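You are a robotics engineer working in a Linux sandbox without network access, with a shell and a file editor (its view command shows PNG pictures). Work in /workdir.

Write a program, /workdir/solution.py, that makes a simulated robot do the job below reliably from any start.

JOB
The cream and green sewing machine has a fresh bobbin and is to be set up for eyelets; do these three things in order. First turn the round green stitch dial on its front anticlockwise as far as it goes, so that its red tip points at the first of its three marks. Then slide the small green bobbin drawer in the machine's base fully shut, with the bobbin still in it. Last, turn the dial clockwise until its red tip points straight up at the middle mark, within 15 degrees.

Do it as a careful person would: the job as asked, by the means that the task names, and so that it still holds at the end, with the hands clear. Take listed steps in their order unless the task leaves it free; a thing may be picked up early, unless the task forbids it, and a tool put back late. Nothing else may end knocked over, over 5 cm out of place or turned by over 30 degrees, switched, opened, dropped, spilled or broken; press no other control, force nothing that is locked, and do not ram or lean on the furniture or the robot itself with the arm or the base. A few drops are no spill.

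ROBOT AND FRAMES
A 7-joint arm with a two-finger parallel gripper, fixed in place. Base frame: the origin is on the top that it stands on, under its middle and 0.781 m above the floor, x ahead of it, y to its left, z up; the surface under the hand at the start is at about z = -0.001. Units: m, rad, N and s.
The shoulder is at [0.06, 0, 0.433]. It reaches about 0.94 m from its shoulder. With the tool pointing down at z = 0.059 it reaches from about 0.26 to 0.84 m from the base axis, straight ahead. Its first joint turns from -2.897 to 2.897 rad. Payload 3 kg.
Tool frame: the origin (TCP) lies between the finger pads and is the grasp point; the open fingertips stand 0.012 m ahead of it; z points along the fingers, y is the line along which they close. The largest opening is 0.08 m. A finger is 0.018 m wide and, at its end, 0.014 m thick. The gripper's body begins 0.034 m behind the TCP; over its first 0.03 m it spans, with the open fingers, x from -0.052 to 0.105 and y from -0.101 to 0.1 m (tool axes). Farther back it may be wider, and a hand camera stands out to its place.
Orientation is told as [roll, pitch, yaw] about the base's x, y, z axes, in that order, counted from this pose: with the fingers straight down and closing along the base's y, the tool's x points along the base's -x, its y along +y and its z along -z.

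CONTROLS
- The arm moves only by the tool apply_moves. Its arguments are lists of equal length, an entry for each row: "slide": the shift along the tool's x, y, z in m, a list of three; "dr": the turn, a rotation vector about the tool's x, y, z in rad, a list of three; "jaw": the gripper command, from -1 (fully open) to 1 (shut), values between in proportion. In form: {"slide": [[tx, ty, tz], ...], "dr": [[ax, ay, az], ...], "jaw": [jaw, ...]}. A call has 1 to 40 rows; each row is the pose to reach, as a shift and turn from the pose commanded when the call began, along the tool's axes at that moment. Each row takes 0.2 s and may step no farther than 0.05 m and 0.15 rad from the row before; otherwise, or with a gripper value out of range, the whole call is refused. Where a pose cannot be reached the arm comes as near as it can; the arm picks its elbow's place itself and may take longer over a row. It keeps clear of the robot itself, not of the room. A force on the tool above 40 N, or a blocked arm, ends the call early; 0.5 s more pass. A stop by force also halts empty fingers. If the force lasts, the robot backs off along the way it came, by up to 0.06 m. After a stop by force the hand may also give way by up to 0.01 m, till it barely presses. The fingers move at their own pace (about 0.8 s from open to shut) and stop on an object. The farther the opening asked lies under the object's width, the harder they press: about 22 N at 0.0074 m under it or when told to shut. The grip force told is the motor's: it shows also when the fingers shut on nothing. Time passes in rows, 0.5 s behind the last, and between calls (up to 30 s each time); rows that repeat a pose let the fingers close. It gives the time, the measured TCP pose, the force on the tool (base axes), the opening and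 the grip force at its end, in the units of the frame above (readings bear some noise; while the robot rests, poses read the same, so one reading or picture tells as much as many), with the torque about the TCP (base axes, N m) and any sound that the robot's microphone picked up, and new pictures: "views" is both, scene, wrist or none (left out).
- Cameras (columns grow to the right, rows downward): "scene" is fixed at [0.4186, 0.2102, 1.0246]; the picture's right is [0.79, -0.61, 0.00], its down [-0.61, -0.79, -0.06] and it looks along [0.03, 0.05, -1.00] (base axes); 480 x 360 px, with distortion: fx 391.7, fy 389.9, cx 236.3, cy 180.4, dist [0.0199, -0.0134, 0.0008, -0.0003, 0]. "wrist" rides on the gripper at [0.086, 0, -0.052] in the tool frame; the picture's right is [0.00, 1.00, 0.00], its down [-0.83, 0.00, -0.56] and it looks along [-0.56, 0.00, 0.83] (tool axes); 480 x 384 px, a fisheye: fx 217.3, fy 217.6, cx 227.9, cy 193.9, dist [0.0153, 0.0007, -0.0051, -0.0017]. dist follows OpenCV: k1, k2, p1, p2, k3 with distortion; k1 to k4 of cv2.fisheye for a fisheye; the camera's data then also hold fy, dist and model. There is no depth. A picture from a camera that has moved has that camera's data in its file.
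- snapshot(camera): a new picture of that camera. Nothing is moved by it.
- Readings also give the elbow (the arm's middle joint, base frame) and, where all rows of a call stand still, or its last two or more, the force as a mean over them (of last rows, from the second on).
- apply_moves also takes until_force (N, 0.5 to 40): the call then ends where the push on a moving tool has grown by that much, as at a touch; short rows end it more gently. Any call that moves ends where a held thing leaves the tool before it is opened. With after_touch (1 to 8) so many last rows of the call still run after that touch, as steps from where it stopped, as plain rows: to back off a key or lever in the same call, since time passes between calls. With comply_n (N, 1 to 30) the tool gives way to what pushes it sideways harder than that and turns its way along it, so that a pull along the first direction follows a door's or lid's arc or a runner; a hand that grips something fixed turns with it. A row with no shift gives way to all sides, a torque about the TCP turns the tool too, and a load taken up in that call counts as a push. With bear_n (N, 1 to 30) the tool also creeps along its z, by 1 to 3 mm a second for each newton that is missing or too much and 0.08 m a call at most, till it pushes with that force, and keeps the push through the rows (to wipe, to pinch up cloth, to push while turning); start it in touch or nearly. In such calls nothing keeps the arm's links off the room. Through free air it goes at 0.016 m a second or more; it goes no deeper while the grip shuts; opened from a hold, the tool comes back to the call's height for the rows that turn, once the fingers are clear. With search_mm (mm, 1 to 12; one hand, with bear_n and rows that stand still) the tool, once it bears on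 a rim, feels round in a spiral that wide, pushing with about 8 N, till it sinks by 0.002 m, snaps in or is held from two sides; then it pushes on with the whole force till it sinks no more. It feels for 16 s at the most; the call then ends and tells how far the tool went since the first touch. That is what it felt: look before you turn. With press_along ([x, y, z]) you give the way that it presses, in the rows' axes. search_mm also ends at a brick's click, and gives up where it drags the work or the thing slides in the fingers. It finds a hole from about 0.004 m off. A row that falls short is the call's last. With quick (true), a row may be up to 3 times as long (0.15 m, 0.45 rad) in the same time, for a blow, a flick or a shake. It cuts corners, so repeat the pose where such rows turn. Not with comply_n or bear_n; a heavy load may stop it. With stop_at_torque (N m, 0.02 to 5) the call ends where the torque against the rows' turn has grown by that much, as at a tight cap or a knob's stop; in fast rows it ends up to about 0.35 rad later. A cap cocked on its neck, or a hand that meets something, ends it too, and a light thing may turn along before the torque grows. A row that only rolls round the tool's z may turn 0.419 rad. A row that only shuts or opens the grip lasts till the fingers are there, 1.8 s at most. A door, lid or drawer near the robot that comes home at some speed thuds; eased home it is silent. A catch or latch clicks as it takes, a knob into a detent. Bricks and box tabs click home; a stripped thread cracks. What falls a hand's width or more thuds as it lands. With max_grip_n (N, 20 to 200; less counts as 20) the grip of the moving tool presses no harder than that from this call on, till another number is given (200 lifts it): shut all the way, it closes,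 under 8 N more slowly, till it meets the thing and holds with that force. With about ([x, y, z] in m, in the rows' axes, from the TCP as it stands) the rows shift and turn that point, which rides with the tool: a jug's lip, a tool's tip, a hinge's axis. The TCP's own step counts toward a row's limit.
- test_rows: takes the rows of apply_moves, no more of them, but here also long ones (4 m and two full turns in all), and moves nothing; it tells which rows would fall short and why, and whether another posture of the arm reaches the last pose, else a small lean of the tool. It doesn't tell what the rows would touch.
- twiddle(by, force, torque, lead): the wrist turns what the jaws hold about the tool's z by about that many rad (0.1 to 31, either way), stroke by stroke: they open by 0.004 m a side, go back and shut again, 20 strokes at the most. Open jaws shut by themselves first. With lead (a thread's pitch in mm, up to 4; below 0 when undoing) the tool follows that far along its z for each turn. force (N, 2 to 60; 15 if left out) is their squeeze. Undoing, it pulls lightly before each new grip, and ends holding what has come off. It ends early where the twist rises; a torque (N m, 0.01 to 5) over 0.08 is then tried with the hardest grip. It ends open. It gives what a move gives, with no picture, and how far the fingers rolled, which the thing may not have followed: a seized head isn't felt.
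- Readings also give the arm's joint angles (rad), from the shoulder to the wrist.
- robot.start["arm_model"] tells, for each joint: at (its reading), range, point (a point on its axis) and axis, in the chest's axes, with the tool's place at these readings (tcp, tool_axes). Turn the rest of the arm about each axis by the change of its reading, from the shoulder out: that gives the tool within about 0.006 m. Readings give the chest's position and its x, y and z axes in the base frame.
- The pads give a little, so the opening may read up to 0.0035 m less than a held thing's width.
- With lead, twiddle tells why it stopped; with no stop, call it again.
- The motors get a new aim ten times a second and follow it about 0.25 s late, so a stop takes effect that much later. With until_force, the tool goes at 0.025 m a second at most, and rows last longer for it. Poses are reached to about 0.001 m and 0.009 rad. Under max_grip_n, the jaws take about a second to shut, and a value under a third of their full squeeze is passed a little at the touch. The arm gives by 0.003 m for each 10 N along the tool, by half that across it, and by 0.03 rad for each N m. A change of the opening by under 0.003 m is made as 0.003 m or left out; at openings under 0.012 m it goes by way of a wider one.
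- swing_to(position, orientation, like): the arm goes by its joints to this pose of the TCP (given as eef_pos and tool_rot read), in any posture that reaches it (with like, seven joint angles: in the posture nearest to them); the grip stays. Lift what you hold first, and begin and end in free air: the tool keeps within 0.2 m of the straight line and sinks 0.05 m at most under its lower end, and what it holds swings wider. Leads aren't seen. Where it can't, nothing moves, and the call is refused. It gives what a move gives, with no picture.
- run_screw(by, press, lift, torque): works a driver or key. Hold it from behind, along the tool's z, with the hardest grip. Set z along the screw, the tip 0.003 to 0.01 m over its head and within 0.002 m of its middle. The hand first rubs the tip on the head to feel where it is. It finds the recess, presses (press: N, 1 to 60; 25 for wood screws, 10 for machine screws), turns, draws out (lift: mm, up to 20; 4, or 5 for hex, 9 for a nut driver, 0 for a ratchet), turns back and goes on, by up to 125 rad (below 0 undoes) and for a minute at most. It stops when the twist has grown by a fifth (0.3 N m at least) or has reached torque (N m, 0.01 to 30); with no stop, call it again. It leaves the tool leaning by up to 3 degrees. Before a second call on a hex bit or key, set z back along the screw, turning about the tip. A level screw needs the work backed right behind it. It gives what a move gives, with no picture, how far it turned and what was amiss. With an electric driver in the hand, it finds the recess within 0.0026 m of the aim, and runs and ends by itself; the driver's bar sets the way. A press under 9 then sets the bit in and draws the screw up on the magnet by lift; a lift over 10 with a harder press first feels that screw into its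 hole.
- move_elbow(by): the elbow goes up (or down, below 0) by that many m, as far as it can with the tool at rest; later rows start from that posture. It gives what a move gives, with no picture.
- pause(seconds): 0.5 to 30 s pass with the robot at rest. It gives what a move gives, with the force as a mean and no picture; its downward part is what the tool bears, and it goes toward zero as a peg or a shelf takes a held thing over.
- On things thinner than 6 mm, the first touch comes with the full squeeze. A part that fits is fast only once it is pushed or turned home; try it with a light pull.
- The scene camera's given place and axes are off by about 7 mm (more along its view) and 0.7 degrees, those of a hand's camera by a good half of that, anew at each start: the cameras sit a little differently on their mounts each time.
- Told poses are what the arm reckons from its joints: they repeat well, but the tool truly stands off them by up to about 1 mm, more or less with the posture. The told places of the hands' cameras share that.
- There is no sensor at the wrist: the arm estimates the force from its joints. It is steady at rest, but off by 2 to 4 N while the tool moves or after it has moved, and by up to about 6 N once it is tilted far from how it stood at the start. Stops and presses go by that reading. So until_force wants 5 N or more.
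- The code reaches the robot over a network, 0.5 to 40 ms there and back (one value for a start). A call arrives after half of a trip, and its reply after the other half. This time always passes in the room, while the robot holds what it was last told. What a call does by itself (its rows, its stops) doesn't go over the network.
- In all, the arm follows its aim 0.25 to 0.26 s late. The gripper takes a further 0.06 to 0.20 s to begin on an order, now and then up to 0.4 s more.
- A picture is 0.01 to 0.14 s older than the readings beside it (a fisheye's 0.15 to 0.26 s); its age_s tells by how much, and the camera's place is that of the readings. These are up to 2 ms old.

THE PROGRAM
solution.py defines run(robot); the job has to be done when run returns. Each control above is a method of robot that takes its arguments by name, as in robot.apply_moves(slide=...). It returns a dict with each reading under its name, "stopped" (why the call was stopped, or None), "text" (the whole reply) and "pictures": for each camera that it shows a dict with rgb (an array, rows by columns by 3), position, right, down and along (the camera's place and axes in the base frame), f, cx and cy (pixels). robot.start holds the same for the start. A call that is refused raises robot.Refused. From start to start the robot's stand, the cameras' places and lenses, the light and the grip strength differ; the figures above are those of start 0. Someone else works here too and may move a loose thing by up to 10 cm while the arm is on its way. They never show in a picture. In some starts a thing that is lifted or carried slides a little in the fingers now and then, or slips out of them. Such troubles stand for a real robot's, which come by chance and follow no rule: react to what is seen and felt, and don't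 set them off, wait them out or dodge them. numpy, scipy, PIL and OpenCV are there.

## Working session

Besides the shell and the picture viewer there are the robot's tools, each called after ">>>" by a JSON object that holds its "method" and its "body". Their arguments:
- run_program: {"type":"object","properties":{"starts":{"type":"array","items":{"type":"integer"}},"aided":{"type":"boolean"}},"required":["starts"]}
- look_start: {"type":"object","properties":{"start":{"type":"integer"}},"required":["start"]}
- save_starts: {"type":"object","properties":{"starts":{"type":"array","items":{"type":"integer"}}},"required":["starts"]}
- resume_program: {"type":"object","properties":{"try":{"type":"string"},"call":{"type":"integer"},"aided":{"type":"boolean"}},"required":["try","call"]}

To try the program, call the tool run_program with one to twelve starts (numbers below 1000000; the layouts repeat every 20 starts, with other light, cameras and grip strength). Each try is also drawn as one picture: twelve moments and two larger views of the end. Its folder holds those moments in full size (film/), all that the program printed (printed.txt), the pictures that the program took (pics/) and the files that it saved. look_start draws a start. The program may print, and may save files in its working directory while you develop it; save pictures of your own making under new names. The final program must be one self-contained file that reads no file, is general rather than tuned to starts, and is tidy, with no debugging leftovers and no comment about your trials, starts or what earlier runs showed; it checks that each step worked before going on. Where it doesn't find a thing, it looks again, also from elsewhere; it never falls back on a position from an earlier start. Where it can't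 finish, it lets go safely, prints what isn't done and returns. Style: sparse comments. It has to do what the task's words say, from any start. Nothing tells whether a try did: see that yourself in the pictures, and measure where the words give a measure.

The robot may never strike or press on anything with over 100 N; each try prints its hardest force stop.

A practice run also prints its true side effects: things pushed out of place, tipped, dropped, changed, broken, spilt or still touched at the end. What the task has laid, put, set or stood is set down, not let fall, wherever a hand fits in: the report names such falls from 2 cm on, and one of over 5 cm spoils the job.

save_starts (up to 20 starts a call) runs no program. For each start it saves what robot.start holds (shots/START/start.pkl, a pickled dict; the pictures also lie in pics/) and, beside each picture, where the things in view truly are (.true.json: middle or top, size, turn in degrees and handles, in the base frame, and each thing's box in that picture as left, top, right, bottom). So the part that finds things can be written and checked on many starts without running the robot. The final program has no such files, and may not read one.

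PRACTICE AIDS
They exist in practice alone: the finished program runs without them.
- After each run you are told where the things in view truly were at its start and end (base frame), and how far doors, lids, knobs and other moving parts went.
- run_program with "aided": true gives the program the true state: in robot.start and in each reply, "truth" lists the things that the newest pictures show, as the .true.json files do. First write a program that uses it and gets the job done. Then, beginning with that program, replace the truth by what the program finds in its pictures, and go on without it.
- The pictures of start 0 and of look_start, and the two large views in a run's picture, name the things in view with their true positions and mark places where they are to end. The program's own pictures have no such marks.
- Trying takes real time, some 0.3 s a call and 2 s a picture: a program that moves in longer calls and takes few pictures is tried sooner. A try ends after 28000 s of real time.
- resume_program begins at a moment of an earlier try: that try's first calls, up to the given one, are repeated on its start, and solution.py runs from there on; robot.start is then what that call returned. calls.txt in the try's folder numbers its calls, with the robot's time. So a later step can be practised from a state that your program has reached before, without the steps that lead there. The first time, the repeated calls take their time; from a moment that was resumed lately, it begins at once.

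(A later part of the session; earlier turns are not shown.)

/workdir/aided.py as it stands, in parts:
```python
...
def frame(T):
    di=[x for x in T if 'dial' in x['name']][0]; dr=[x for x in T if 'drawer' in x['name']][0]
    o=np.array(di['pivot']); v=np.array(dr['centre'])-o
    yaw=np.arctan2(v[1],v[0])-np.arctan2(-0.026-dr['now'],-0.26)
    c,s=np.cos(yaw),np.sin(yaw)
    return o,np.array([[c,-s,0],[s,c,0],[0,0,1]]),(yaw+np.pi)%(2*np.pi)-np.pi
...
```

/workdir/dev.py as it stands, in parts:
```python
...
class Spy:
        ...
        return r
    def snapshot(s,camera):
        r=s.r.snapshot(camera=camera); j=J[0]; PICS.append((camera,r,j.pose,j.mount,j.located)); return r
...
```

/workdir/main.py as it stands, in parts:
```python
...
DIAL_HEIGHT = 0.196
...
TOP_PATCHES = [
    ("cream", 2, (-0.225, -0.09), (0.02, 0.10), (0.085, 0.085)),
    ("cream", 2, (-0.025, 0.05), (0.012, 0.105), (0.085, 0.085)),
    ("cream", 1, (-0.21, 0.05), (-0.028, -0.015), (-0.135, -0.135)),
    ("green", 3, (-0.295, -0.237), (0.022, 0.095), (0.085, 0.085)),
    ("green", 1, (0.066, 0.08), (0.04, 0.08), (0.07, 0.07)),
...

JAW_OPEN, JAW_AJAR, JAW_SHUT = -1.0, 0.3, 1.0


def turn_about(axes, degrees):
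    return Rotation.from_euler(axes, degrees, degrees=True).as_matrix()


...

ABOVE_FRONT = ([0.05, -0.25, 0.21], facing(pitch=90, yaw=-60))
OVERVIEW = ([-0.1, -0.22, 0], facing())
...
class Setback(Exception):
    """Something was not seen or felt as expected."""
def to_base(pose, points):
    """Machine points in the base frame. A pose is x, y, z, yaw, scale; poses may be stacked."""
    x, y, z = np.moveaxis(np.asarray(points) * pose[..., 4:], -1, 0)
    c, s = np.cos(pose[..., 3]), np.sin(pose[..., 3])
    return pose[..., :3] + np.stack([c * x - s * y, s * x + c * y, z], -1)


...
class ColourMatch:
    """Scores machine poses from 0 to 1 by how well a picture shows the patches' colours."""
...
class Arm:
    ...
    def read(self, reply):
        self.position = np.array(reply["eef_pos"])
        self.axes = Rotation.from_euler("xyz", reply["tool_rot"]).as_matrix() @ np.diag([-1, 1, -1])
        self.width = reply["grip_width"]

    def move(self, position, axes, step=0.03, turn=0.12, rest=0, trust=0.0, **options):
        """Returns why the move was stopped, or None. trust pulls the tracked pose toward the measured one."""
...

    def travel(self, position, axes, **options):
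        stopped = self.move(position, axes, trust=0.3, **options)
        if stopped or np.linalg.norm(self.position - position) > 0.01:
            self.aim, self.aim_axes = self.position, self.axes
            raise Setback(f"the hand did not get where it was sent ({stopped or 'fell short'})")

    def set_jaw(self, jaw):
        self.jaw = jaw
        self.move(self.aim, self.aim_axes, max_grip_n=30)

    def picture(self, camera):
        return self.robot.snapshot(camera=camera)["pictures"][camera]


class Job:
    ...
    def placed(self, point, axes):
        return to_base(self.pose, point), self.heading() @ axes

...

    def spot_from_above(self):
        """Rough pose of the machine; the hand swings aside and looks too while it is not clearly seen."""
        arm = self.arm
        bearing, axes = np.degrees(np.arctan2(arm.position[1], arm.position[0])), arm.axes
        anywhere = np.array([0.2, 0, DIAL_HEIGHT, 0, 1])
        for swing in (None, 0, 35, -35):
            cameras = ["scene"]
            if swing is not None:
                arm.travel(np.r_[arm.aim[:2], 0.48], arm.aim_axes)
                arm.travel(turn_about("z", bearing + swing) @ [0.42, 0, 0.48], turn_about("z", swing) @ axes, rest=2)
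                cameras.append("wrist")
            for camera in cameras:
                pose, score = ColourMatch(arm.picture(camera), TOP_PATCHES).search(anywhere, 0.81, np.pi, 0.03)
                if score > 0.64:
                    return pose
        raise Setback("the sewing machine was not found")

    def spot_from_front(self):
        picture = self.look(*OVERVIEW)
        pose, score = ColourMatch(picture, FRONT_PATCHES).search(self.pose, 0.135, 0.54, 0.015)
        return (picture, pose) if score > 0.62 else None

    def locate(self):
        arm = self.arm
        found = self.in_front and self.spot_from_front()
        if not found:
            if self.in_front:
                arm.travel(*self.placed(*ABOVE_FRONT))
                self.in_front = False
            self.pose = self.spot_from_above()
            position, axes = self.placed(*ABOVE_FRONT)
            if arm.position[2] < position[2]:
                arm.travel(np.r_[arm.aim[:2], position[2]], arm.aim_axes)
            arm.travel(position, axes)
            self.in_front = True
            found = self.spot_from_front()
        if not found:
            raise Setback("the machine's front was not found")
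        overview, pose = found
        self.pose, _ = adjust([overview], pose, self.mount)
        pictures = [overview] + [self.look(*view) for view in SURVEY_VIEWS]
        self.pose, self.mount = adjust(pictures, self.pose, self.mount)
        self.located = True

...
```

```bash
cd /workdir && python - <<'EOF'
import pickle
for s in (61,):
    st=pickle.load(open(f'shots/{s}/start.pkl','rb'))
    print(st['arm_model'])
EOF
grep -h mv runs/006_start21/log.txt | head -8; python - <<'EOF'
s=open('/workdir/main.py').read()
a=s.index('    def spot_from_above(self):'); b=s.index('    def spot_from_front(self):')
s=s[:a]+'''    def spot_from_above(self):
        """Rough pose of the machine. While it is not clearly seen, the hand looks too, from high up."""
        def search(picture):
            return ColourMatch(picture, TOP_PATCHES).search(np.array([0.2, 0, DIAL_HEIGHT, 0, 1]), 0.81, np.pi, 0.03)

        arm = self.arm
        scene = arm.picture("scene")
        bearing = np.degrees(np.arctan2(scene["position"][1], scene["position"][0]))
        best = search(scene)
        for swing in (0, -25, 25):
            if best[1] > 0.76:
                break
            position, axes = (turn_about("z", bearing + swing) @ part for part in LOOKOUT)
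            arm.rise_to(position[2])
            arm.travel(position, axes, rest=2)
            best = max(best, search(arm.picture("wrist")), search(arm.picture("scene")), key=lambda found: found[1])
        if best[1] < 0.69:
            raise Setback("the sewing machine was not found")
        return best[0]

'''+s[b:]
s=s.replace('''            if arm.position[2] < position[2]:
                arm.travel(np.r_[arm.aim[:2], position[2]], arm.aim_axes)
''','''            arm.rise_to(position[2])
''')
s=s.replace('''    def set_jaw(self, jaw):''','''    def rise_to(self, height):
        if self.aim[2] < height - 0.005:
            self.travel(np.r_[self.aim[:2], height], self.aim_axes)

    def set_jaw(self, jaw):''')
s=s.replace('''ABOVE_FRONT = (''','''# In the base frame, before it is swung toward the work; the other poses are in the machine frame.
LOOKOUT = ([0.46, 0, 0.52], turn_about("y", 170))
ABOVE_FRONT = (''')
open('/workdir/main.py','w').write(s)
EOF
cat main.py dev.py > solution.py
```

```text
{'at': [0.64088, 1.05575, 1.89002, 2.30977, -0.98559, 1.44059, -3.28663], 'range': [[-2.86234, 2.86234], [-1.72788, 1.72788], [-2.86234, 2.86234], [0.10472, 3.03687], [-2.86234, 2.86234], [-0.57596, 3.12414], [-3.64774, 2.07694]], 'point': [[0.06, 0.0, 0.0], [0.06, 0.0, 0.0], [0.2804, 0.1644, 0.1557], [0.2234, 0.2196, 0.1782], [-0.1492, 0.3437, 0.1735], [-0.1492, 0.3437, 0.1735], [-0.2363, 0.3565, 0.0665]], 'axis': [[0.0, 0.0, 1.0], [-0.598, 0.8015, 0.0], [0.6976, 0.5204, 0.4925], [-0.1873, -0.5311, 0.8263], [-0.981, 0.1438, -0.1299], [-0.145, -0.9894, -0.0003], [0.0, 0.0003, -1.0]], 'slides': [False, False, False, False, False, False, False], 'tcp': [-0.2363, 0.3565, -0.0335], 'tool_axes': [[-1.0, 0.0004, 0.0], [0.0004, 1.0, 0.0003], [0.0, 0.0003, -1.0]]}
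  mv 7.8 [  41.76 -253.51  208.8 ] [-0.9  0.9  1.6] [-0.09 -0.04 -0.05] 0.08 0.0 None [ 1.38 -0.07  0.36  2.21  0.02  0.99 -0.45] 
  mv 11.9 [-108.07 -223.23   -0.8 ] [ 0.2 -0.1  1.9] [ 0.31 -0.49 -0.12] 0.08 0.1 None [ 1.97  1.16  0.06  1.23 -1.35  1.84 -0.72] 
  mv 14.8 [ -47.21 -150.66  -18.1 ] [-0.5  0.1  2.6] [ 0.03 -0.15 -0.11] 0.08 0.0 None [ 1.53  0.68  0.25  1.86 -1.17  1.14 -0.68] 
  mv 18.8 [ 23.07 -89.65 -13.7 ] [-2.3 -0.6  2.8] [ 0.24 -0.46 -0.44] 0.08 0.0 None [ 1.78  0.67  0.    2.27 -1.97  1.49 -1.58] 
  mv 22.3 [-67.57 -99.99 -49.  ] [0.2 0.4 2.4] [ 0.37 -0.5  -0.23] 0.08 0.0 None [ 1.73  1.08  0.12  1.52 -1.52  1.72 -0.53] 
  mv 25.6 [-36.44 -84.85 -26.  ] [-0.3 -0.5  3.4] [ 0.   -0.41 -0.26] 0.08 0.0 None [ 1.73  0.95  0.09  1.71 -1.5   1.69  0.92] 
  mv 27.4 [-39.59 -85.37 -26.8 ] [-0.4  0.3  3.2] [ 0.11 -0.32 -0.29] 0.08 0.1 None [ 1.73  0.96  0.09  1.68 -1.49  1.7   0.91] 
  mv 28.9 [ -0.98 -54.82  -0.7 ] [0.8 1.  4.1] [ 0.03 -0.39 -0.08] 0.0278 0.1 None [ 1.69  0.82  0.08  1.89 -1.52  1.66  0.96] 
```

>>> {"method": "run_program", "body": {"starts": [61,63,81], "aided": true}}

```text
start 61: the program ran to its end; ended at 25 s after 11 calls; force stops 0; side effects: none; picture: runs/010_start61/film.png
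truly, at the start (base frame, m): sewing machine stitch dial middle [0.211, 0.572, 0.197], turned to 160.0 degrees (shut 0.0, open 160.0); bobbin case drawer middle [0.116, 0.825, 0.031], slid to 0.0556 (shut 0.0, open 0.06)
truly, at the end (base frame, m): sewing machine stitch dial middle [0.211, 0.572, 0.197], turned to 160.0 degrees (shut 0.0, open 160.0); bobbin case drawer middle [0.116, 0.825, 0.031], slid to 0.0556 (shut 0.0, open 0.06)
truly, parts that move: sewing machine stitch dial turns from 0 (shut) to 160 (open) degrees: 160 at the start, 160 to 160 on the way, 160 at the end; bobbin case drawer slides from 0 (shut) to 60 (open) mm: 55.6 at the start, 55.6 to 55.6 on the way, 55.6 at the end
Setback: the hand did not get where it was sent (fell short)
Setback: the hand did not get where it was sent (fell short)
Setback: the hand did not get where it was sent (fell short)
Setback: the hand did not get where it was sent (fell short)
Setback: the hand did not get where it was sent (fell short)
Not done: turn the dial to its first mark; shut the bobbin drawer; turn the dial to its middle mark; move the hand clear

start 63: the program ran to its end; ended at 91 s after 46 calls; force stops 0; side effects: none; picture: runs/010_start63/film.png
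truly, at the start (base frame, m): sewing machine stitch dial middle [0.572, 0.2, 0.195], turned to 160.0 degrees (shut 0.0, open 160.0); bobbin case drawer middle [0.715, 0.43, 0.03], slid to 0.06 (shut 0.0, open 0.06); thread spool middle [0.658, 0.185, 0.308], turned -121.0 degrees; hand wheel middle [0.563, 0.102, 0.235], turned to -0.0 degrees (shut 0.0, open 360.0); sewing machine start key middle [0.718, 0.307, 0.223], slid to -0.0 (shut 0.0, open 0.002); sewing machine middle [0.719, 0.246, 0.146], turned -139.0 degrees; empty bobbin middle [0.485, 0.245, 0.001], turned 41.0 degrees; empty bobbin middle [0.516, 0.264, 0.001], turned 41.0 degrees; empty bobbin middle [0.455, 0.226, 0.001], turned 41.0 degrees; bobbin winder start key middle [0.406, 0.137, 0.037], slid to -0.0 (shut 0.0, open 0.002); sewing machine power switch middle [0.542, 0.13, 0.031], turned to -0.0 degrees (shut 0.0, open 50.0); bobbin winder middle [0.412, 0.109, 0.021], turned -139.0 degrees; winder spindle middle [0.386, 0.07, 0.039], turned to 0.0 degrees (shut 0.0, open 360.0); bobbin middle [0.731, 0.412, 0.031], turned 41.0 degrees; presser foot lifter middle [0.846, 0.337, 0.145], slid to 0.0002 (shut 0.0, open 0.014)
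truly, at the end (base frame, m): sewing machine stitch dial middle [0.572, 0.2, 0.195], turned to 80.0 degrees (shut 0.0, open 160.0); bobbin case drawer middle [0.755, 0.385, 0.03], slid to 0.0 (shut 0.0, open 0.06); sewing machine start key middle [0.718, 0.307, 0.223], slid to -0.0 (shut 0.0, open 0.002); empty bobbin middle [0.516, 0.264, 0.001], turned 41.0 degrees; empty bobbin middle [0.485, 0.245, 0.001], turned 41.0 degrees; empty bobbin middle [0.455, 0.226, 0.001], turned 41.0 degrees; sewing machine middle [0.719, 0.246, 0.146], turned -139.0 degrees; thread spool middle [0.658, 0.185, 0.308], turned -121.0 degrees; needle bar middle [0.808, 0.324, 0.138], slid to -0.0 (shut 0.0, open 0.024); hand wheel middle [0.563, 0.102, 0.235], turned to 0.0 degrees (shut 0.0, open 360.0); bobbin winder start key middle [0.406, 0.137, 0.037], slid to -0.0 (shut 0.0, open 0.002); presser foot lifter middle [0.846, 0.337, 0.146], slid to 0.0 (shut 0.0, open 0.014); leather tab middle [0.803, 0.52, -0.003], turned 40.0 degrees; bobbin winder middle [0.412, 0.109, 0.021], turned -139.0 degrees; leather tab middle [0.836, 0.489, -0.003], turned 36.0 degrees; winder spindle middle [0.386, 0.07, 0.039], turned to 0.0 degrees (shut 0.0, open 360.0)
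truly, parts that move: sewing machine stitch dial turns from 0 (shut) to 160 (open) degrees: 160 at the start, -0 to 160 on the way, 80 at the end; bobbin case drawer slides from 0 (shut) to 60 (open) mm: 60 at the start, -0 to 60 on the way, 0 at the end; hand wheel turns from 0 (shut) to 360 (open) degrees: -0 at the start, -0 to -0 on the way, 0 at the end; sewing machine start key slides from 0 (shut) to 2 (open) mm: -0 at the start, -0 to -0 on the way, -0 at the end; bobbin winder start key slides from 0 (shut) to 2 (open) mm: -0 at the start, -0 to -0 on the way, -0 at the end; sewing machine power switch turns from 0 (shut) to 50 (open) degrees: -0 at the start, -0 to -0 on the way, -0 at the end; winder spindle turns from 0 (shut) to 360 (open) degrees: 0 at the start, 0 to 0 on the way, 0 at the end; presser foot lifter slides from 0 (shut) to 14 (open) mm: 0.2 at the start, 0 to 0.2 on the way, 0 at the end
Done: the drawer is shut and the dial points at the middle mark.

start 81: the program ran to its end; ended at 83 s after 43 calls; force stops 0; side effects: none; picture: runs/010_start81/film.png
truly, at the start (base frame, m): sewing machine stitch dial middle [0.211, 0.572, 0.197], turned to 160.0 degrees (shut 0.0, open 160.0); bobbin case drawer middle [0.116, 0.825, 0.031], slid to 0.0556 (shut 0.0, open 0.06); hand wheel middle [0.285, 0.508, 0.237], turned to -0.0 degrees (shut 0.0, open 360.0); thread spool middle [0.275, 0.633, 0.31], turned -68.0 degrees; bobbin winder start key middle [0.164, 0.402, 0.039], slid to -0.0 (shut 0.0, open 0.002); empty bobbin middle [0.121, 0.494, 0.003], turned 95.0 degrees; empty bobbin middle [0.124, 0.53, 0.003], turned 95.0 degrees; sewing machine start key middle [0.212, 0.753, 0.225], slid to -0.0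 (shut 0.0, open 0.002); empty bobbin middle [0.127, 0.565, 0.003], turned 95.0 degrees; bobbin winder middle [0.19, 0.39, 0.023], turned -85.0 degrees; winder spindle middle [0.206, 0.346, 0.04], turned to 0.0 degrees (shut 0.0, open 360.0); sewing machine middle [0.262, 0.718, 0.148], turned -85.0 degrees; label maker power key middle [0.164, 0.201, 0.039], slid to -0.0 (shut 0.0, open 0.002)
truly, at the end (base frame, m): sewing machine stitch dial middle [0.212, 0.572, 0.197], turned to 80.3 degrees (shut 0.0, open 160.0); bobbin case drawer middle [0.171, 0.83, 0.031], slid to 0.0 (shut 0.0, open 0.06); sewing machine start key middle [0.212, 0.753, 0.225], slid to -0.0 (shut 0.0, open 0.002); empty bobbin middle [0.127, 0.565, 0.003], turned 95.0 degrees; empty bobbin middle [0.124, 0.53, 0.003], turned 95.0 degrees; empty bobbin middle [0.121, 0.494, 0.003], turned 95.0 degrees; sewing machine middle [0.262, 0.718, 0.148], turned -85.0 degrees; thread spool middle [0.275, 0.633, 0.31], turned -68.0 degrees; needle bar middle [0.252, 0.837, 0.139], slid to -0.0 (shut 0.0, open 0.024); hand wheel middle [0.285, 0.508, 0.237], turned to 0.0 degrees (shut 0.0, open 360.0); bobbin winder start key middle [0.164, 0.402, 0.039], slid to -0.0 (shut 0.0, open 0.002); presser foot lifter middle [0.264, 0.875, 0.147], slid to 0.0 (shut 0.0, open 0.014); leather tab middle [0.092, 0.949, -0.001], turned 93.0 degrees; bobbin winder middle [0.19, 0.39, 0.023], turned -85.0 degrees; leather tab middle [0.137, 0.956, -0.001], turned 90.0 degrees; winder spindle middle [0.206, 0.346, 0.04], turned to 0.0 degrees (shut 0.0, open 360.0)
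truly, parts that move: sewing machine stitch dial turns from 0 (shut) to 160 (open) degrees: 160 at the start, -0 to 160 on the way, 80.3 at the end; bobbin case drawer slides from 0 (shut) to 60 (open) mm: 55.6 at the start, -0 to 55.6 on the way, 0 at the end; hand wheel turns from 0 (shut) to 360 (open) degrees: -0 at the start, -0 to -0 on the way, 0 at the end; bobbin winder start key slides from 0 (shut) to 2 (open) mm: -0 at the start, -0 to -0 on the way, -0 at the end; sewing machine start key slides from 0 (shut) to 2 (open) mm: -0 at the start, -0 to -0 on the way, -0 at the end; winder spindle turns from 0 (shut) to 360 (open) degrees: 0 at the start, 0 to 0 on the way, 0 at the end; label maker power key slides from 0 (shut) to 2 (open) mm: -0 at the start, -0 to -0 on the way, -0 at the end; presser foot lifter slides from 0 (shut) to 14 (open) mm: 0.2 at the start, 0 to 0.2 on the way, 0 at the end
Done: the drawer is shut and the dial points at the middle mark.
```

```bash
cd /workdir && cat runs/010_start61/log.txt; cat runs/010_start61/calls.txt | cut -c1-200 | head; echo; head -16 runs/010_start63/log.txt; echo; head -12 runs/010_start81/log.txt
```

```text
__init__ None
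search 0.61 [ 406.57 -326.69   -1.  ]
  mv 5.3 [ 176.23 -473.07  323.6 ] [ 0.3  0.8 -0.4] [-0.24 -0.02 -0.02] 0.08 0.1 None [ 0.65  0.99  2.09  2.1  -0.82  1.65 -3.34] 
  mv 7.0 [ 162.37 -336.64  323.4 ] [ 1.   0.6 -0.5] [-0.2  -0.1  -0.05] 0.08 0.0 None [ 0.84  1.72  2.39  2.16 -1.24  2.37 -3.64] 
search 0.61 [ 387.55 -285.88   -1.  ]
  mv 11.5 [ 162.53 -337.05  323.5 ] [ 1.   0.5 -0.4] [-0.19 -0.1  -0.04] 0.08 0.0 None [ 0.84  1.72  2.39  2.16 -1.24  2.37 -3.64] 
search 0.61 [ 350.08 -249.47   -1.  ]
  mv 16.0 [ 163.55 -335.74  323.5 ] [ 0.9  0.1 -0.5] [-0.17 -0.03 -0.05] 0.08 0.1 None [ 0.84  1.72  2.39  2.17 -1.24  2.37 -3.64] 
search 0.61 [ 374.44 -263.65   -1.  ]
  mv 20.3 [ 164.18 -335.49  324.6 ] [ 1.3  0.4 -0.5] [-0.25  0.04 -0.04] 0.08 0.0 None [ 0.84  1.72  2.4   2.17 -1.24  2.37 -3.64] 
search 0.61 [ 350.08 -249.47   -1.  ]
  mv 24.5 [ 164.06 -334.58  324.  ] [ 1.3  0.3 -0.6] [-0.25 -0.03 -0.04] 0.08 0.0 None [ 0.84  1.72  2.4   2.17 -1.24  2.37 -3.64] 
1 0.0 s snapshot
2 5.3 s apply_moves
3 7.0 s apply_moves
4 7.0 s snapshot
5 11.5 s apply_moves
6 11.6 s snapshot
7 16.0 s apply_moves
8 16.0 s snapshot
9 20.3 s apply_moves
10 20.3 s snapshot

__init__ None
search 0.69 [ 0.84 -2.07  1.  ]
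  mv 5.5 [   3.9  -186.02  326.  ] [-0.5  1.2 -0.9] [-0.27  0.17 -0.1 ] 0.0799 0.0 None [ 0.68 -0.15  0.02  2.02  0.    1.28  0.7 ] 
  mv 7.6 [134.77 -63.96 324.2 ] [-0.2 -0.2 -0.5] [-0.06  0.16 -0.07] 0.0799 0.0 None [ 0.61 -0.61 -0.18  2.46 -0.14  1.11  0.17] 
search 0.84 [ 5.48 -8.16  1.  ]
search 0.70 [ 0.84 -2.07  1.  ]
  mv 16.3 [  56.97 -257.7   210.6 ] [0.9 0.1 1.5] [-0.04  0.21 -0.21] 0.0799 0.1 None [ 0.94 -0.22 -0.08  2.38 -0.02  0.98 -0.38] 
  mv 20.5 [ -93.68 -228.26    2.  ] [ 3.5 -1.6  0.3] [-0.04 -0.12  0.21] 0.0799 0.0 None [ 1.25  1.03 -0.17  1.49 -1.13  1.72 -0.62] 
search 0.81 [-1.91 -0.65  1.  ]
  mv 23.5 [ -51.2  -153.87  -15.  ] [ 0.8 -1.2  0.3] [-0.02  0.01 -0.11] 0.0799 0.0 None [ 0.9   0.58 -0.06  2.   -1.02  1.   -0.67] 
  mv 27.4 [ 18.86 -94.32 -10.5 ] [ 0.5 -0.4 -0.8] [-0.04  0.18 -0.2 ] 0.0799 0.1 None [ 1.17  0.65 -0.25  2.36 -1.83  1.38 -1.49] 
  mv 30.9 [ -71.62 -104.29  -44.9 ] [ 2.9 -1.  -0.8] [0.32 0.06 0.29] 0.0799 0.1 None [ 1.05  1.01 -0.14  1.67 -1.29  1.57 -0.48] 
  mv 34.3 [-40.82 -88.38 -22.6 ] [1.7 0.9 1. ] [-0.18  0.09  0.23] 0.0799 0.0 None [ 1.13  0.91 -0.24  1.84 -1.27  1.51  0.95] 
locate [0.49 0.69 0.48] -0.09 0.998 [ 2.23  0.36  7.24 -2.47  2.71 -1.53]
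  mv 36.1 [-39.37 -84.32 -26.1 ] [1.3 0.1 0.6] [-0.04  0.06  0.05] 0.0799 0.1 None [ 1.12  0.92 -0.24  1.84 -1.26  1.5   0.95] 
read_dial 80

__init__ None
search 0.82 [  4.63 -15.96  -1.  ]
  mv 4.9 [  78.86 -225.23  209.3 ] [-0.8  0.3 -1.9] [-0.13  0.03 -0.08] 0.08 0.1 None [ 0.94 -0.24  0.72  2.33  0.19  0.99  1.55] 
  mv 9.2 [  60.72 -265.1   209.  ] [-0.8 -0.  -0.9] [-0.04  0.06 -0.06] 0.08 0.1 None [ 1.16 -0.14  0.6   2.27  0.09  0.99 -0.51] 
  mv 13.3 [ -90.06 -238.76   -1.4 ] [-2.8  3.6 -0.7] [ 0.16 -0.25 -0.45] 0.08 0.0 None [ 1.87  1.13  0.25  1.32 -1.48  1.94 -0.66] 
search 0.86 [-4.49  8.93 -1.  ]
  mv 16.3 [ -53.97 -147.56  -14.1 ] [-2.6  1.7 -0.9] [ 0.   -0.42 -0.3 ] 0.08 0.0 None [ 1.36  0.73  0.45  1.83 -1.27  1.24 -0.67] 
  mv 20.2 [ 16.55 -87.28  -9.5 ] [-4.8  2.4 -1.6] [ 0.12 -0.24 -0.39] 0.08 0.1 None [ 1.61  0.67  0.15  2.26 -2.03  1.56 -1.63] 
  mv 23.8 [-73.81 -96.73 -44.5 ] [-3.5  3.1 -1.8] [ 0.34 -0.33 -0.63] 0.08 0.1 None [ 1.6   1.11  0.29  1.49 -1.64  1.83 -0.55] 
  mv 27.1 [-42.25 -82.43 -21.6 ] [-4.4  4.1 -2.8] [ 0.26 -0.3  -0.73] 0.08 0.0 None [ 1.53  0.99  0.32  1.68 -1.65  1.83  0.9 ] 
locate [0.21 0.38 0.33] -0.37 0.995 [ 5.18  3.7   2.44 -6.22 -3.92 -2.05]
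  mv 28.9 [-39.81 -84.35 -26.6 ] [-4.1  3.9 -0.8] [ 0.11 -0.18 -0.44] 0.08 0.0 None [ 1.54  1.    0.32  1.68 -1.64  1.84  0.9 ] 
```

View /workdir/runs/010_start61/film.png

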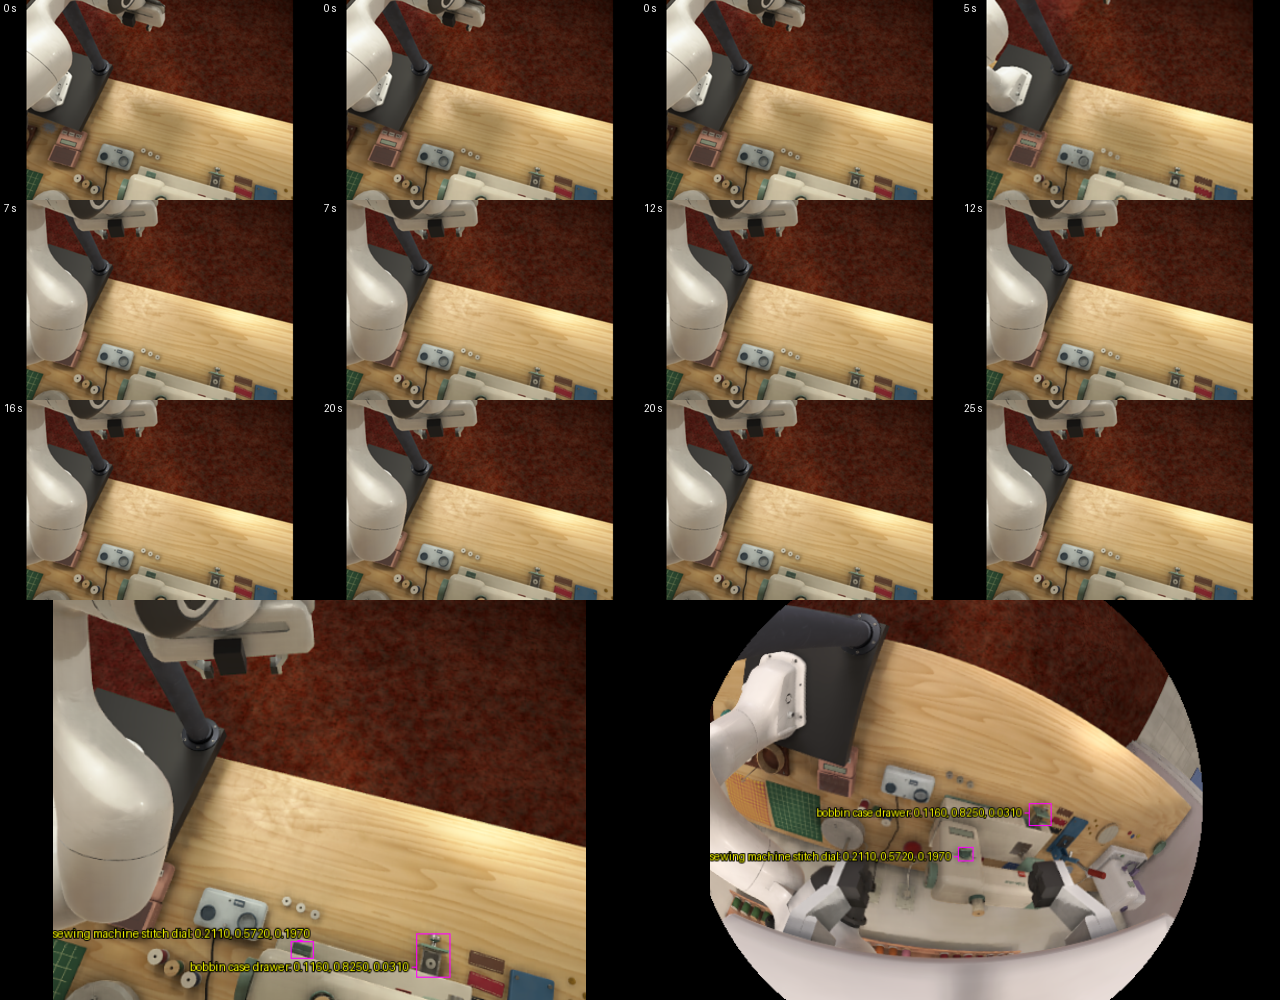

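```bash
cd /workdir && python - <<'EOF'
s=open('/workdir/main.py').read()
s=s.replace('''    def rise_to(self, height):
        if self.aim[2] < height - 0.005:
            self.travel(np.r_[self.aim[:2], height], self.aim_axes)
''','''    def swing(self, position, axes):
        """Rises, then crosses over the work into an elbow-up posture with the wrist unwound."""
        if self.aim[2] < position[2] - 0.005:
            self.move(np.r_[self.aim[:2], position[2]], self.aim_axes)
        orientation = Rotation.from_matrix(axes @ FINGERS_DOWN).as_euler("xyz")
        posture = [float(np.arctan2(position[1], position[0])), -0.2, 0, 2.3, 0, 1, -0.3]
        try:
            reply = self.robot.swing_to(position=position.tolist(), orientation=orientation.tolist(), like=posture)
        except self.robot.Refused:
            self.aim, self.aim_axes = self.position, self.axes
        else:
            self.read(reply)
            self.aim, self.aim_axes = position, axes
            self.confirm(position, reply["stopped"])
        self.travel(position, axes, rest=2)
''')
s=s.replace('''    def travel(self, position, axes, **options):
        stopped = self.move(position, axes, trust=0.3, **options)
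        if stopped''','''    def travel(self, position, axes, **options):
        self.confirm(position, self.move(position, axes, trust=0.3, **options))

    def confirm(self, position, stopped):
        if stopped''')
s=s.replace('''            position, axes = (turn_about("z", bearing + swing) @ part for part in LOOKOUT)
            arm.rise_to(position[2])
            arm.travel(position, axes, rest=2)
''','''            arm.swing(*(turn_about("z", bearing + aside) @ part for part in LOOKOUT))
''').replace('for swing in (0, -25, 25):','for aside in (0, -25, 25):')
s=s.replace('''            position, axes = self.placed(*ABOVE_FRONT)
            arm.rise_to(position[2])
            arm.travel(position, axes)
''','''            arm.swing(*self.placed(*ABOVE_FRONT))
''')
s=s.replace('@ np.diag([-1, 1, -1])','@ FINGERS_DOWN')
s=s.replace('JAW_OPEN, JAW_AJAR, JAW_SHUT = -1.0, 0.3, 1.0\n','JAW_OPEN, JAW_AJAR, JAW_SHUT = -1.0, 0.3, 1.0\nFINGERS_DOWN = np.diag([-1, 1, -1])\n')
s=s.replace('ABOVE_FRONT = ([0.05, -0.25, 0.21]','ABOVE_FRONT = ([0.05, -0.25, 0.24]')
open('/workdir/main.py','w').write(s)
d=open('/workdir/dev.py').read()
d=d.replace('''    def snapshot(''','''    def swing_to(s,**k):
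        try: r=s.r.swing_to(**k)
        except s.r.Refused as e:
            LOG.append('swing refused '+str(e)); raise
        LOG.append(' '.join(map(str,('  swing',r['t'],1e3*s.M.T@(r['eef_pos']-s.o),1e3*(np.array(r['eef_pos'])-k['position']),np.array(r['joint angles']),r['stopped'],r['text'][:200].replace('\\n',' | ')))))
        return r
    def snapshot(''')
open('/workdir/dev.py','w').write(d)
EOF
cat main.py dev.py > solution.py
```

```text
(no output)
```

>>> {"method": "run_program", "body": {"starts": [61,66], "aided": true}}

```text
start 61: the program ran to its end; ended at 97 s after 48 calls; force stops 0; side effects: none; picture: runs/011_start61/film.png
truly, at the start (base frame, m): sewing machine stitch dial middle [0.211, 0.572, 0.197], turned to 160.0 degrees (shut 0.0, open 160.0); bobbin case drawer middle [0.116, 0.825, 0.031], slid to 0.0556 (shut 0.0, open 0.06)
truly, at the end (base frame, m): sewing machine stitch dial middle [0.212, 0.572, 0.197], turned to 80.2 degrees (shut 0.0, open 160.0); bobbin case drawer middle [0.171, 0.83, 0.031], slid to 0.0 (shut 0.0, open 0.06); sewing machine start key middle [0.212, 0.753, 0.225], slid to -0.0 (shut 0.0, open 0.002); empty bobbin middle [0.127, 0.565, 0.003], turned 95.0 degrees; empty bobbin middle [0.124, 0.53, 0.003], turned 95.0 degrees; empty bobbin middle [0.121, 0.494, 0.003], turned 95.0 degrees; sewing machine middle [0.262, 0.718, 0.148], turned -85.0 degrees; thread spool middle [0.275, 0.633, 0.31], turned -68.0 degrees; needle bar middle [0.252, 0.837, 0.139], slid to -0.0 (shut 0.0, open 0.024); hand wheel middle [0.285, 0.508, 0.237], turned to 0.0 degrees (shut 0.0, open 360.0); bobbin winder start key middle [0.164, 0.402, 0.039], slid to -0.0 (shut 0.0, open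 0.002); presser foot lifter middle [0.264, 0.875, 0.147], slid to 0.0 (shut 0.0, open 0.014); leather tab middle [0.092, 0.949, -0.001], turned 93.0 degrees; bobbin winder middle [0.19, 0.39, 0.023], turned -85.0 degrees; leather tab middle [0.137, 0.956, -0.001], turned 90.0 degrees; winder spindle middle [0.206, 0.346, 0.04], turned to 0.0 degrees (shut 0.0, open 360.0)
truly, parts that move: sewing machine stitch dial turns from 0 (shut) to 160 (open) degrees: 160 at the start, -0 to 160 on the way, 80.2 at the end; bobbin case drawer slides from 0 (shut) to 60 (open) mm: 55.6 at the start, -0 to 55.6 on the way, 0 at the end; hand wheel turns from 0 (shut) to 360 (open) degrees: -0 at the start, -0 to -0 on the way, 0 at the end; sewing machine start key slides from 0 (shut) to 2 (open) mm: -0 at the start, -0 to -0 on the way, -0 at the end; bobbin winder start key slides from 0 (shut) to 2 (open) mm: -0 at the start, -0 to -0 on the way, -0 at the end; winder spindle turns from 0 (shut) to 360 (open) degrees: 0 at the start, 0 to 0 on the way, 0 at the end; needle bar slides from 0 (shut) to 24 (open) mm: 0.2 at the start, 0 to 0.2 on the way, -0 at the end; presser foot lifter slides from 0 (shut) to 14 (open) mm: 0.2 at the start, 0 to 0.2 on the way, 0 at the end
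Done: the drawer is shut and the dial points at the middle mark.

start 66: the program ran to its end; ended at 86 s after 44 calls; force stops 0; side effects: none; picture: runs/011_start66/film.png
truly, at the start (base frame, m): sewing machine stitch dial middle [0.519, -0.261, 0.197], turned to 160.0 degrees (shut 0.0, open 160.0); bobbin case drawer middle [0.784, -0.204, 0.031], slid to 0.06 (shut 0.0, open 0.06); thread spool middle [0.333, -0.627, 0.378], turned -97.0 degrees; thread spool middle [0.286, -0.624, 0.378], turned 79.0 degrees; thread spool middle [0.379, -0.63, 0.378], turned 92.0 degrees; thread spool middle [0.242, -0.619, 0.378], turned 72.0 degrees; thread spool middle [0.423, -0.631, 0.378], turned -27.0 degrees; thread spool middle [0.196, -0.615, 0.378], turned 38.0 degrees; hand wheel middle [0.443, -0.323, 0.237], turned to -0.0 degrees (shut 0.0, open 360.0); thread spool middle [0.568, -0.333, 0.31], turned -167.0 degrees; thread spool middle [0.603, -0.647, 0.378], turned 42.0 degrees; bobbin winder plug middle [0.267, -0.646, 0.127], turned 175.0 degrees; sewing machine plug middle [0.407, -0.657, 0.127], turned 175.0 degrees; magnifier lamp plug middle [0.158, -0.637, 0.127], turned 175.0 degrees; pincushion middle [0.4, -0.485, 0.021], turned -5.0 degrees; thread spool middle [0.294, -0.355, 0.02], turned -80.0 degrees
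truly, at the end (base frame, m): sewing machine stitch dial middle [0.519, -0.261, 0.197], turned to 80.1 degrees (shut 0.0, open 160.0); bobbin case drawer middle [0.779, -0.264, 0.031], slid to 0.0 (shut 0.0, open 0.06); sewing machine start key middle [0.697, -0.291, 0.225], slid to -0.0 (shut 0.0, open 0.002); empty bobbin middle [0.526, -0.176, 0.003], turned -5.0 degrees; empty bobbin middle [0.491, -0.167, 0.003], turned -5.0 degrees; empty bobbin middle [0.457, -0.159, 0.003], turned -5.0 degrees; sewing machine middle [0.654, -0.335, 0.147], turned 175.0 degrees; thread spool middle [0.568, -0.333, 0.31], turned -167.0 degrees; needle bar middle [0.773, -0.344, 0.139], slid to -0.0 (shut 0.0, open 0.024); hand wheel middle [0.443, -0.323, 0.237], turned to 0.0 degrees (shut 0.0, open 360.0); bobbin winder start key middle [0.358, -0.186, 0.038], slid to -0.0 (shut 0.0, open 0.002); presser foot lifter middle [0.808, -0.363, 0.147], slid to -0.0 (shut 0.0, open 0.014); leather tab middle [0.909, -0.205, -0.001], turned -6.0 degrees; bobbin winder middle [0.342, -0.21, 0.023], turned 175.0 degrees; leather tab middle [0.91, -0.25, -0.001], turned -10.0 degrees; winder spindle middle [0.296, -0.218, 0.04], turned to 0.0 degrees (shut 0.0, open 360.0)
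truly, parts that move: sewing machine stitch dial turns from 0 (shut) to 160 (open) degrees: 160 at the start, -0 to 160 on the way, 80.1 at the end; bobbin case drawer slides from 0 (shut) to 60 (open) mm: 60 at the start, -0 to 60 on the way, 0 at the end; hand wheel turns from 0 (shut) to 360 (open) degrees: -0 at the start, -0 to -0 on the way, 0 at the end; sewing machine start key slides from 0 (shut) to 2 (open) mm: -0 at the start, -0 to -0 on the way, -0 at the end; bobbin winder start key slides from 0 (shut) to 2 (open) mm: -0 at the start, -0 to -0 on the way, -0 at the end; winder spindle turns from 0 (shut) to 360 (open) degrees: 0 at the start, 0 to 0 on the way, 0 at the end; needle bar slides from 0 (shut) to 24 (open) mm: 0.2 at the start, 0 to 0.2 on the way, -0 at the end; presser foot lifter slides from 0 (shut) to 14 (open) mm: 0.2 at the start, 0 to 0.2 on the way, -0 at the end
Done: the drawer is shut and the dial points at the middle mark.
```

```bash
cd /workdir && head -18 runs/011_start61/log.txt; echo;  head -14 runs/011_start66/log.txt; grep -h -E "thud|drawer|torque" runs/01[01]_start*/log.txt | cut -c1-170
```

```text
__init__ None
search 0.61 [ 406.57 -326.69   -1.  ]
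  mv 5.2 [ 176.23 -473.07  323.6 ] [-0.1  0.9 -0.7] [-0.23  0.01 -0.09] 0.08 0.1 None [ 0.65  0.99  2.09  2.1  -0.82  1.65 -3.34] 
  swing 11.0 [135.48 -73.79 323.  ] [ 0.38 -0.44  0.  ] [ 1.05 -0.49  0.27  2.36  0.13  1.08  0.02] None t: 11.0 | eef_pos: [0.1583, 0.4316, 0.52] | tool_rot: [0.0, -0.175, 1.218] | ft_force: [-0.3, -0.4, -0.2] | moment: [-0.03, 0.17, -0.03] | grip_width: 0.08 | grip_force: 0.0 | joint angles: [1.047, -0.49, 0.265, 2.
  mv 12.1 [135.17 -73.97 323.2 ] [ 0.5 -0.4  0. ] [-0.1   0.01 -0.05] 0.08 0.0 None [ 1.05 -0.49  0.27  2.36  0.13  1.09  0.02] 
search 0.85 [  0.01 -17.07  -1.  ]
search 0.59 [ 342.22 -253.3    -1.  ]
  swing 20.5 [  44.87 -268.43  238.9 ] [-0.42  0.08 -0.1 ] [ 1.64 -0.1   0.13  2.17  0.01  1.06 -0.4 ] None t: 20.5 | eef_pos: [-0.0435, 0.5049, 0.4359] | tool_rot: [-0.003, -0.002, 2.164] | ft_force: [1.0, -0.6, 0.7] | moment: [0.05, 0.3, 0.0] | grip_width: 0.08 | grip_force: 0.1 | joint angles: [1.644, -0.099, 0.127, 2
  mv 21.7 [  45.01 -267.94  239.1 ] [0.8 0.8 0.7] [-0.29  0.09 -0.02] 0.08 0.1 None [ 1.64 -0.1   0.13  2.17  0.01  1.06 -0.4 ] 
  mv 25.8 [-104.34 -235.6    -0.9 ] [ 2.2  3.8 -2. ] [-0.01 -0.21  0.46] 0.08 0.1 None [ 2.07  1.18 -0.07  1.2  -1.23  1.8  -0.74] 
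search 0.87 [ 1.84  3.85 -1.  ]
  mv 28.9 [ -49.18 -145.57  -21.4 ] [ 1.6  1.2 -0.8] [-0.32 -0.02  0.16] 0.08 0.1 None [ 1.66  0.68  0.09  1.85 -1.09  1.07 -0.71] 
  mv 32.9 [ 20.8  -85.74 -16.5 ] [ 0.5  2.9 -1.6] [-0.31 -0.05  0.3 ] 0.08 0.0 None [ 1.93  0.69 -0.15  2.25 -1.91  1.41 -1.56] 
  mv 36.5 [-69.47 -95.31 -51.6 ] [ 1.6  3.7 -3. ] [-0.03 -0.16  0.24] 0.08 0.0 None [ 1.84  1.09 -0.03  1.5  -1.41  1.64 -0.55] 
  mv 39.9 [-38.64 -80.24 -27.3 ] [ 1.2  3.6 -2.8] [-0.05 -0.2   0.27] 0.08 0.0 None [ 1.86  0.96 -0.08  1.69 -1.39  1.59  0.9 ] 
locate [-0.23 -0.17 -0.23] -0.11 0.996 [-2.62  2.52 -2.97  1.98  6.87 -5.77]
  mv 41.7 [-39.52 -84.58 -27.7 ] [ 1.   3.9 -2.3] [-0.01 -0.13  0.36] 0.08 0.0 None [ 1.87  0.96 -0.08  1.68 -1.39  1.59  0.9 ] 
read_dial 80

__init__ None
search 0.90 [13.62 -0.92 -1.  ]
  mv 4.4 [179.44 187.4  239.3 ] [-0.2  0.8 -1.3] [ 0.08  0.02 -0.15] 0.08 0.1 None [-1.02 -0.1  -0.01  2.17 -0.    1.07 -1.03] 
  swing 6.7 [  58.56 -251.83  239.  ] [-0.06 -0.05  0.  ] [-0.01 -0.39 -0.02  2.47 -0.01  1.06 -0.45] None t: 6.7 | eef_pos: [0.4797, -0.0133, 0.436] | tool_rot: [0.0, -0.002, 0.424] | ft_force: [0.4, -1.8, -0.5] | moment: [-0.04, 0.06, -0.02] | grip_width: 0.08 | grip_force: 0.0 | joint angles: [-0.01, -0.393, -0.019, 
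  mv 7.8 [  58.43 -251.54  239.1 ] [-0.5  1.8 -0.4] [ 0.04 -0.06 -0.02] 0.08 0.0 None [-0.01 -0.39 -0.02  2.47 -0.01  1.06 -0.45] 
  mv 12.0 [ -91.13 -219.06   -0.9 ] [-0.5 -1.   0.3] [-0.07  0.   -0.15] 0.08 0.1 None [ 0.28  0.91 -0.01  1.7  -1.24  1.75 -0.5 ] 
search 0.88 [-0.05 10.03 -1.  ]
  mv 14.9 [ -48.67 -144.14  -16.5 ] [-1.5  1.2  1.3] [ 0.01 -0.29 -0.24] 0.08 0.1 None [-0.1   0.5   0.06  2.15 -1.16  0.98 -0.61] 
  mv 18.9 [ 22.26 -83.89 -12.7 ] [-1.5  0.1  0.1] [ 0.1  -0.21 -0.37] 0.08 0.1 None [ 0.15  0.59 -0.13  2.49 -1.97  1.48 -1.42] 
  mv 22.4 [-68.65 -93.77 -47.2 ] [ 0.8 -0.7  1.7] [ 0.01 -0.3  -0.16] 0.08 0.0 None [ 0.05  0.92  0.01  1.84 -1.44  1.63 -0.37] 
  mv 25.8 [-37.89 -78.17 -24.3 ] [-2.3  0.   1.5] [-0.13 -0.18 -0.52] 0.08 0.0 None [ 0.07  0.81 -0.04  2.   -1.45  1.58  1.06] 
locate [-0.22  0.13 -0.27] -0.10 0.993 [-0.75  5.45 -1.04 -1.81  0.63 -6.54]
  mv 27.6 [-38.82 -84.06 -26.9 ] [-0.9  2.5  2.4] [-0.15 -0.12 -0.2 ] 0.08 0.1 None [ 0.08  0.82 -0.04  1.99 -1.44  1.59  1.06] 
read_dial 79
  mv 50.0 [ -0.64 -23.42   0.7 ] [2.3 1.1 1.7] [-0.2   0.27  0.13] 0.0099 26.8 click [ 0.98  0.76 -0.19  2.04 -1.42  1.49 -1.76] stopped in row 12: the torque grew by the
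drawer [-2.  58.5]
drawer [-1. -1.]
  mv 43.6 [ -0.36 -23.56   0.4 ] [-3.9  3.1 -2.9] [ 0.35  0.01 -0.61] 0.0107 25.8 click [ 1.49  0.83  0.23  1.9  -1.65  1.72 -1.88] stopped in row 14: the torque grew by 
drawer [-1.5 56. ]
drawer [-0.5  0.5]
  mv 55.4 [ -0.53 -24.45   0.1 ] [ 1.9  2.5 -1.9] [-0.04 -0.13  0.37] 0.0099 26.0 click [ 1.78  0.81 -0.09  1.9  -1.49  1.54 -1.83] stopped in row 12: the torque grew by 
drawer [-2.  54.5]
  mv 73.9 [-214.04  -71.41 -163.  ] [ 1.7 -0.7 -0.6] [-0.2   0.14  0.28] 0.08 0.1 thud [ 1.52  1.42  0.15  0.86 -1.13  0.95 -1.04] stopped in row 23: the force on the too
drawer [-1. -1.]
drawer [-2.5 59.5]
drawer [-1.5 -1. ]
```

View /workdir/runs/011_start61/film.png

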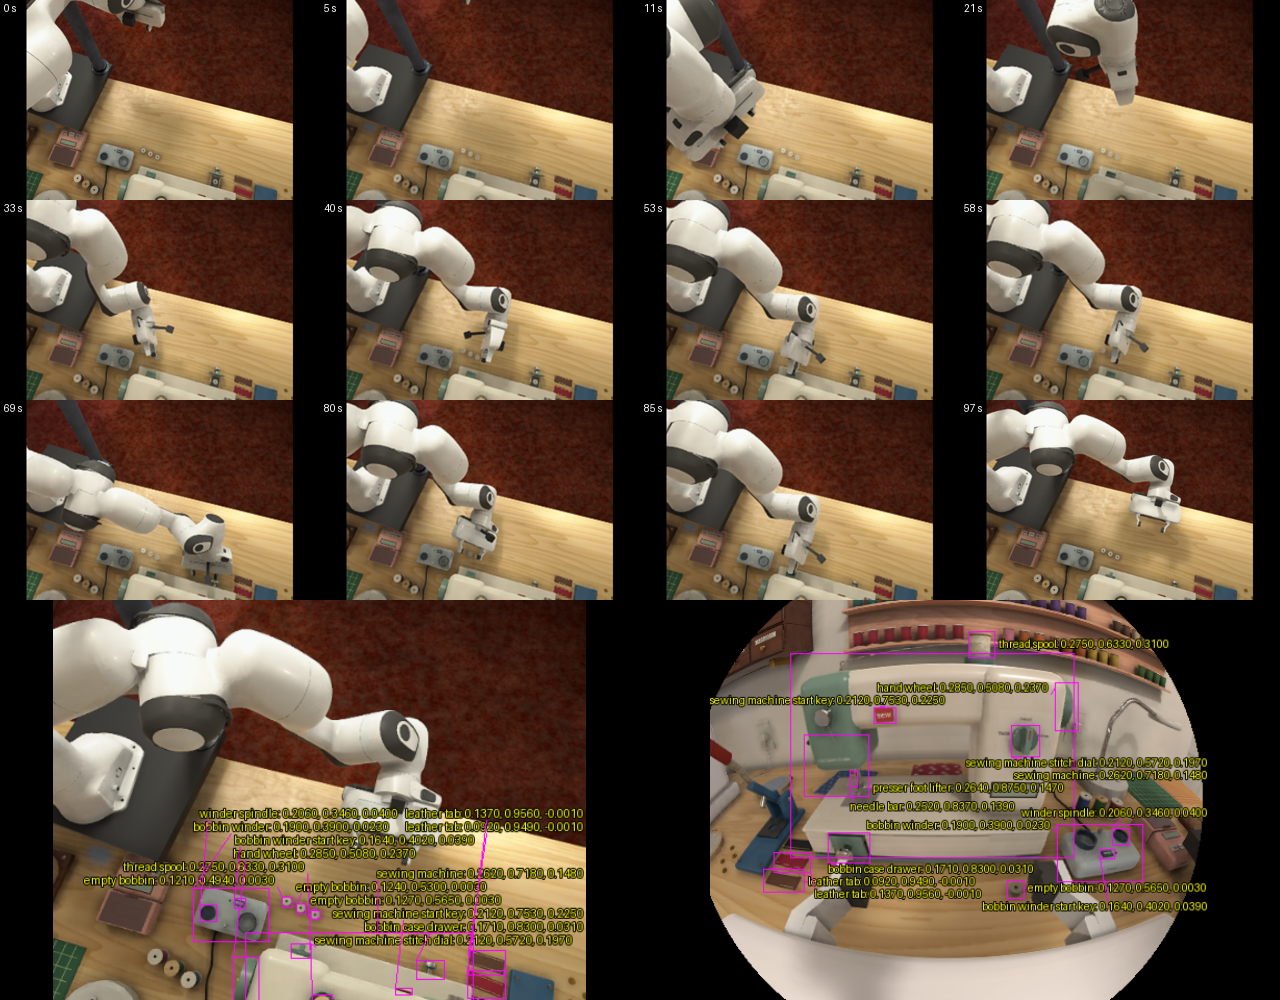

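```bash
cd /workdir && cat > fault.py <<'EOF'

def _fault(name,shift,after):
    f=getattr(Job,name); n=[0]
    def g(s):
        n[0]+=1
        if after:
            p=f(s); return np.r_[to_base(p,shift[:3]),p[3]+shift[3],p[4]] if n[0]==1 else p
        if n[0]==1: s.pose=np.r_[to_base(s.pose,shift[:3]),s.pose[3]+shift[3],s.pose[4]]
        return f(s)
    setattr(Job,name,g)
_fault('spot_from_above',[0.07,-0.07,0,0.15],True)
_fault('shut_drawer',[0.05,-0.04,0,0.05],False)
_fault('dial_to_middle_mark',[-0.03,-0.02,0,-0.1],False)
EOF
cat main.py dev.py fault.py > solution.py
```

```text
(no output)
```

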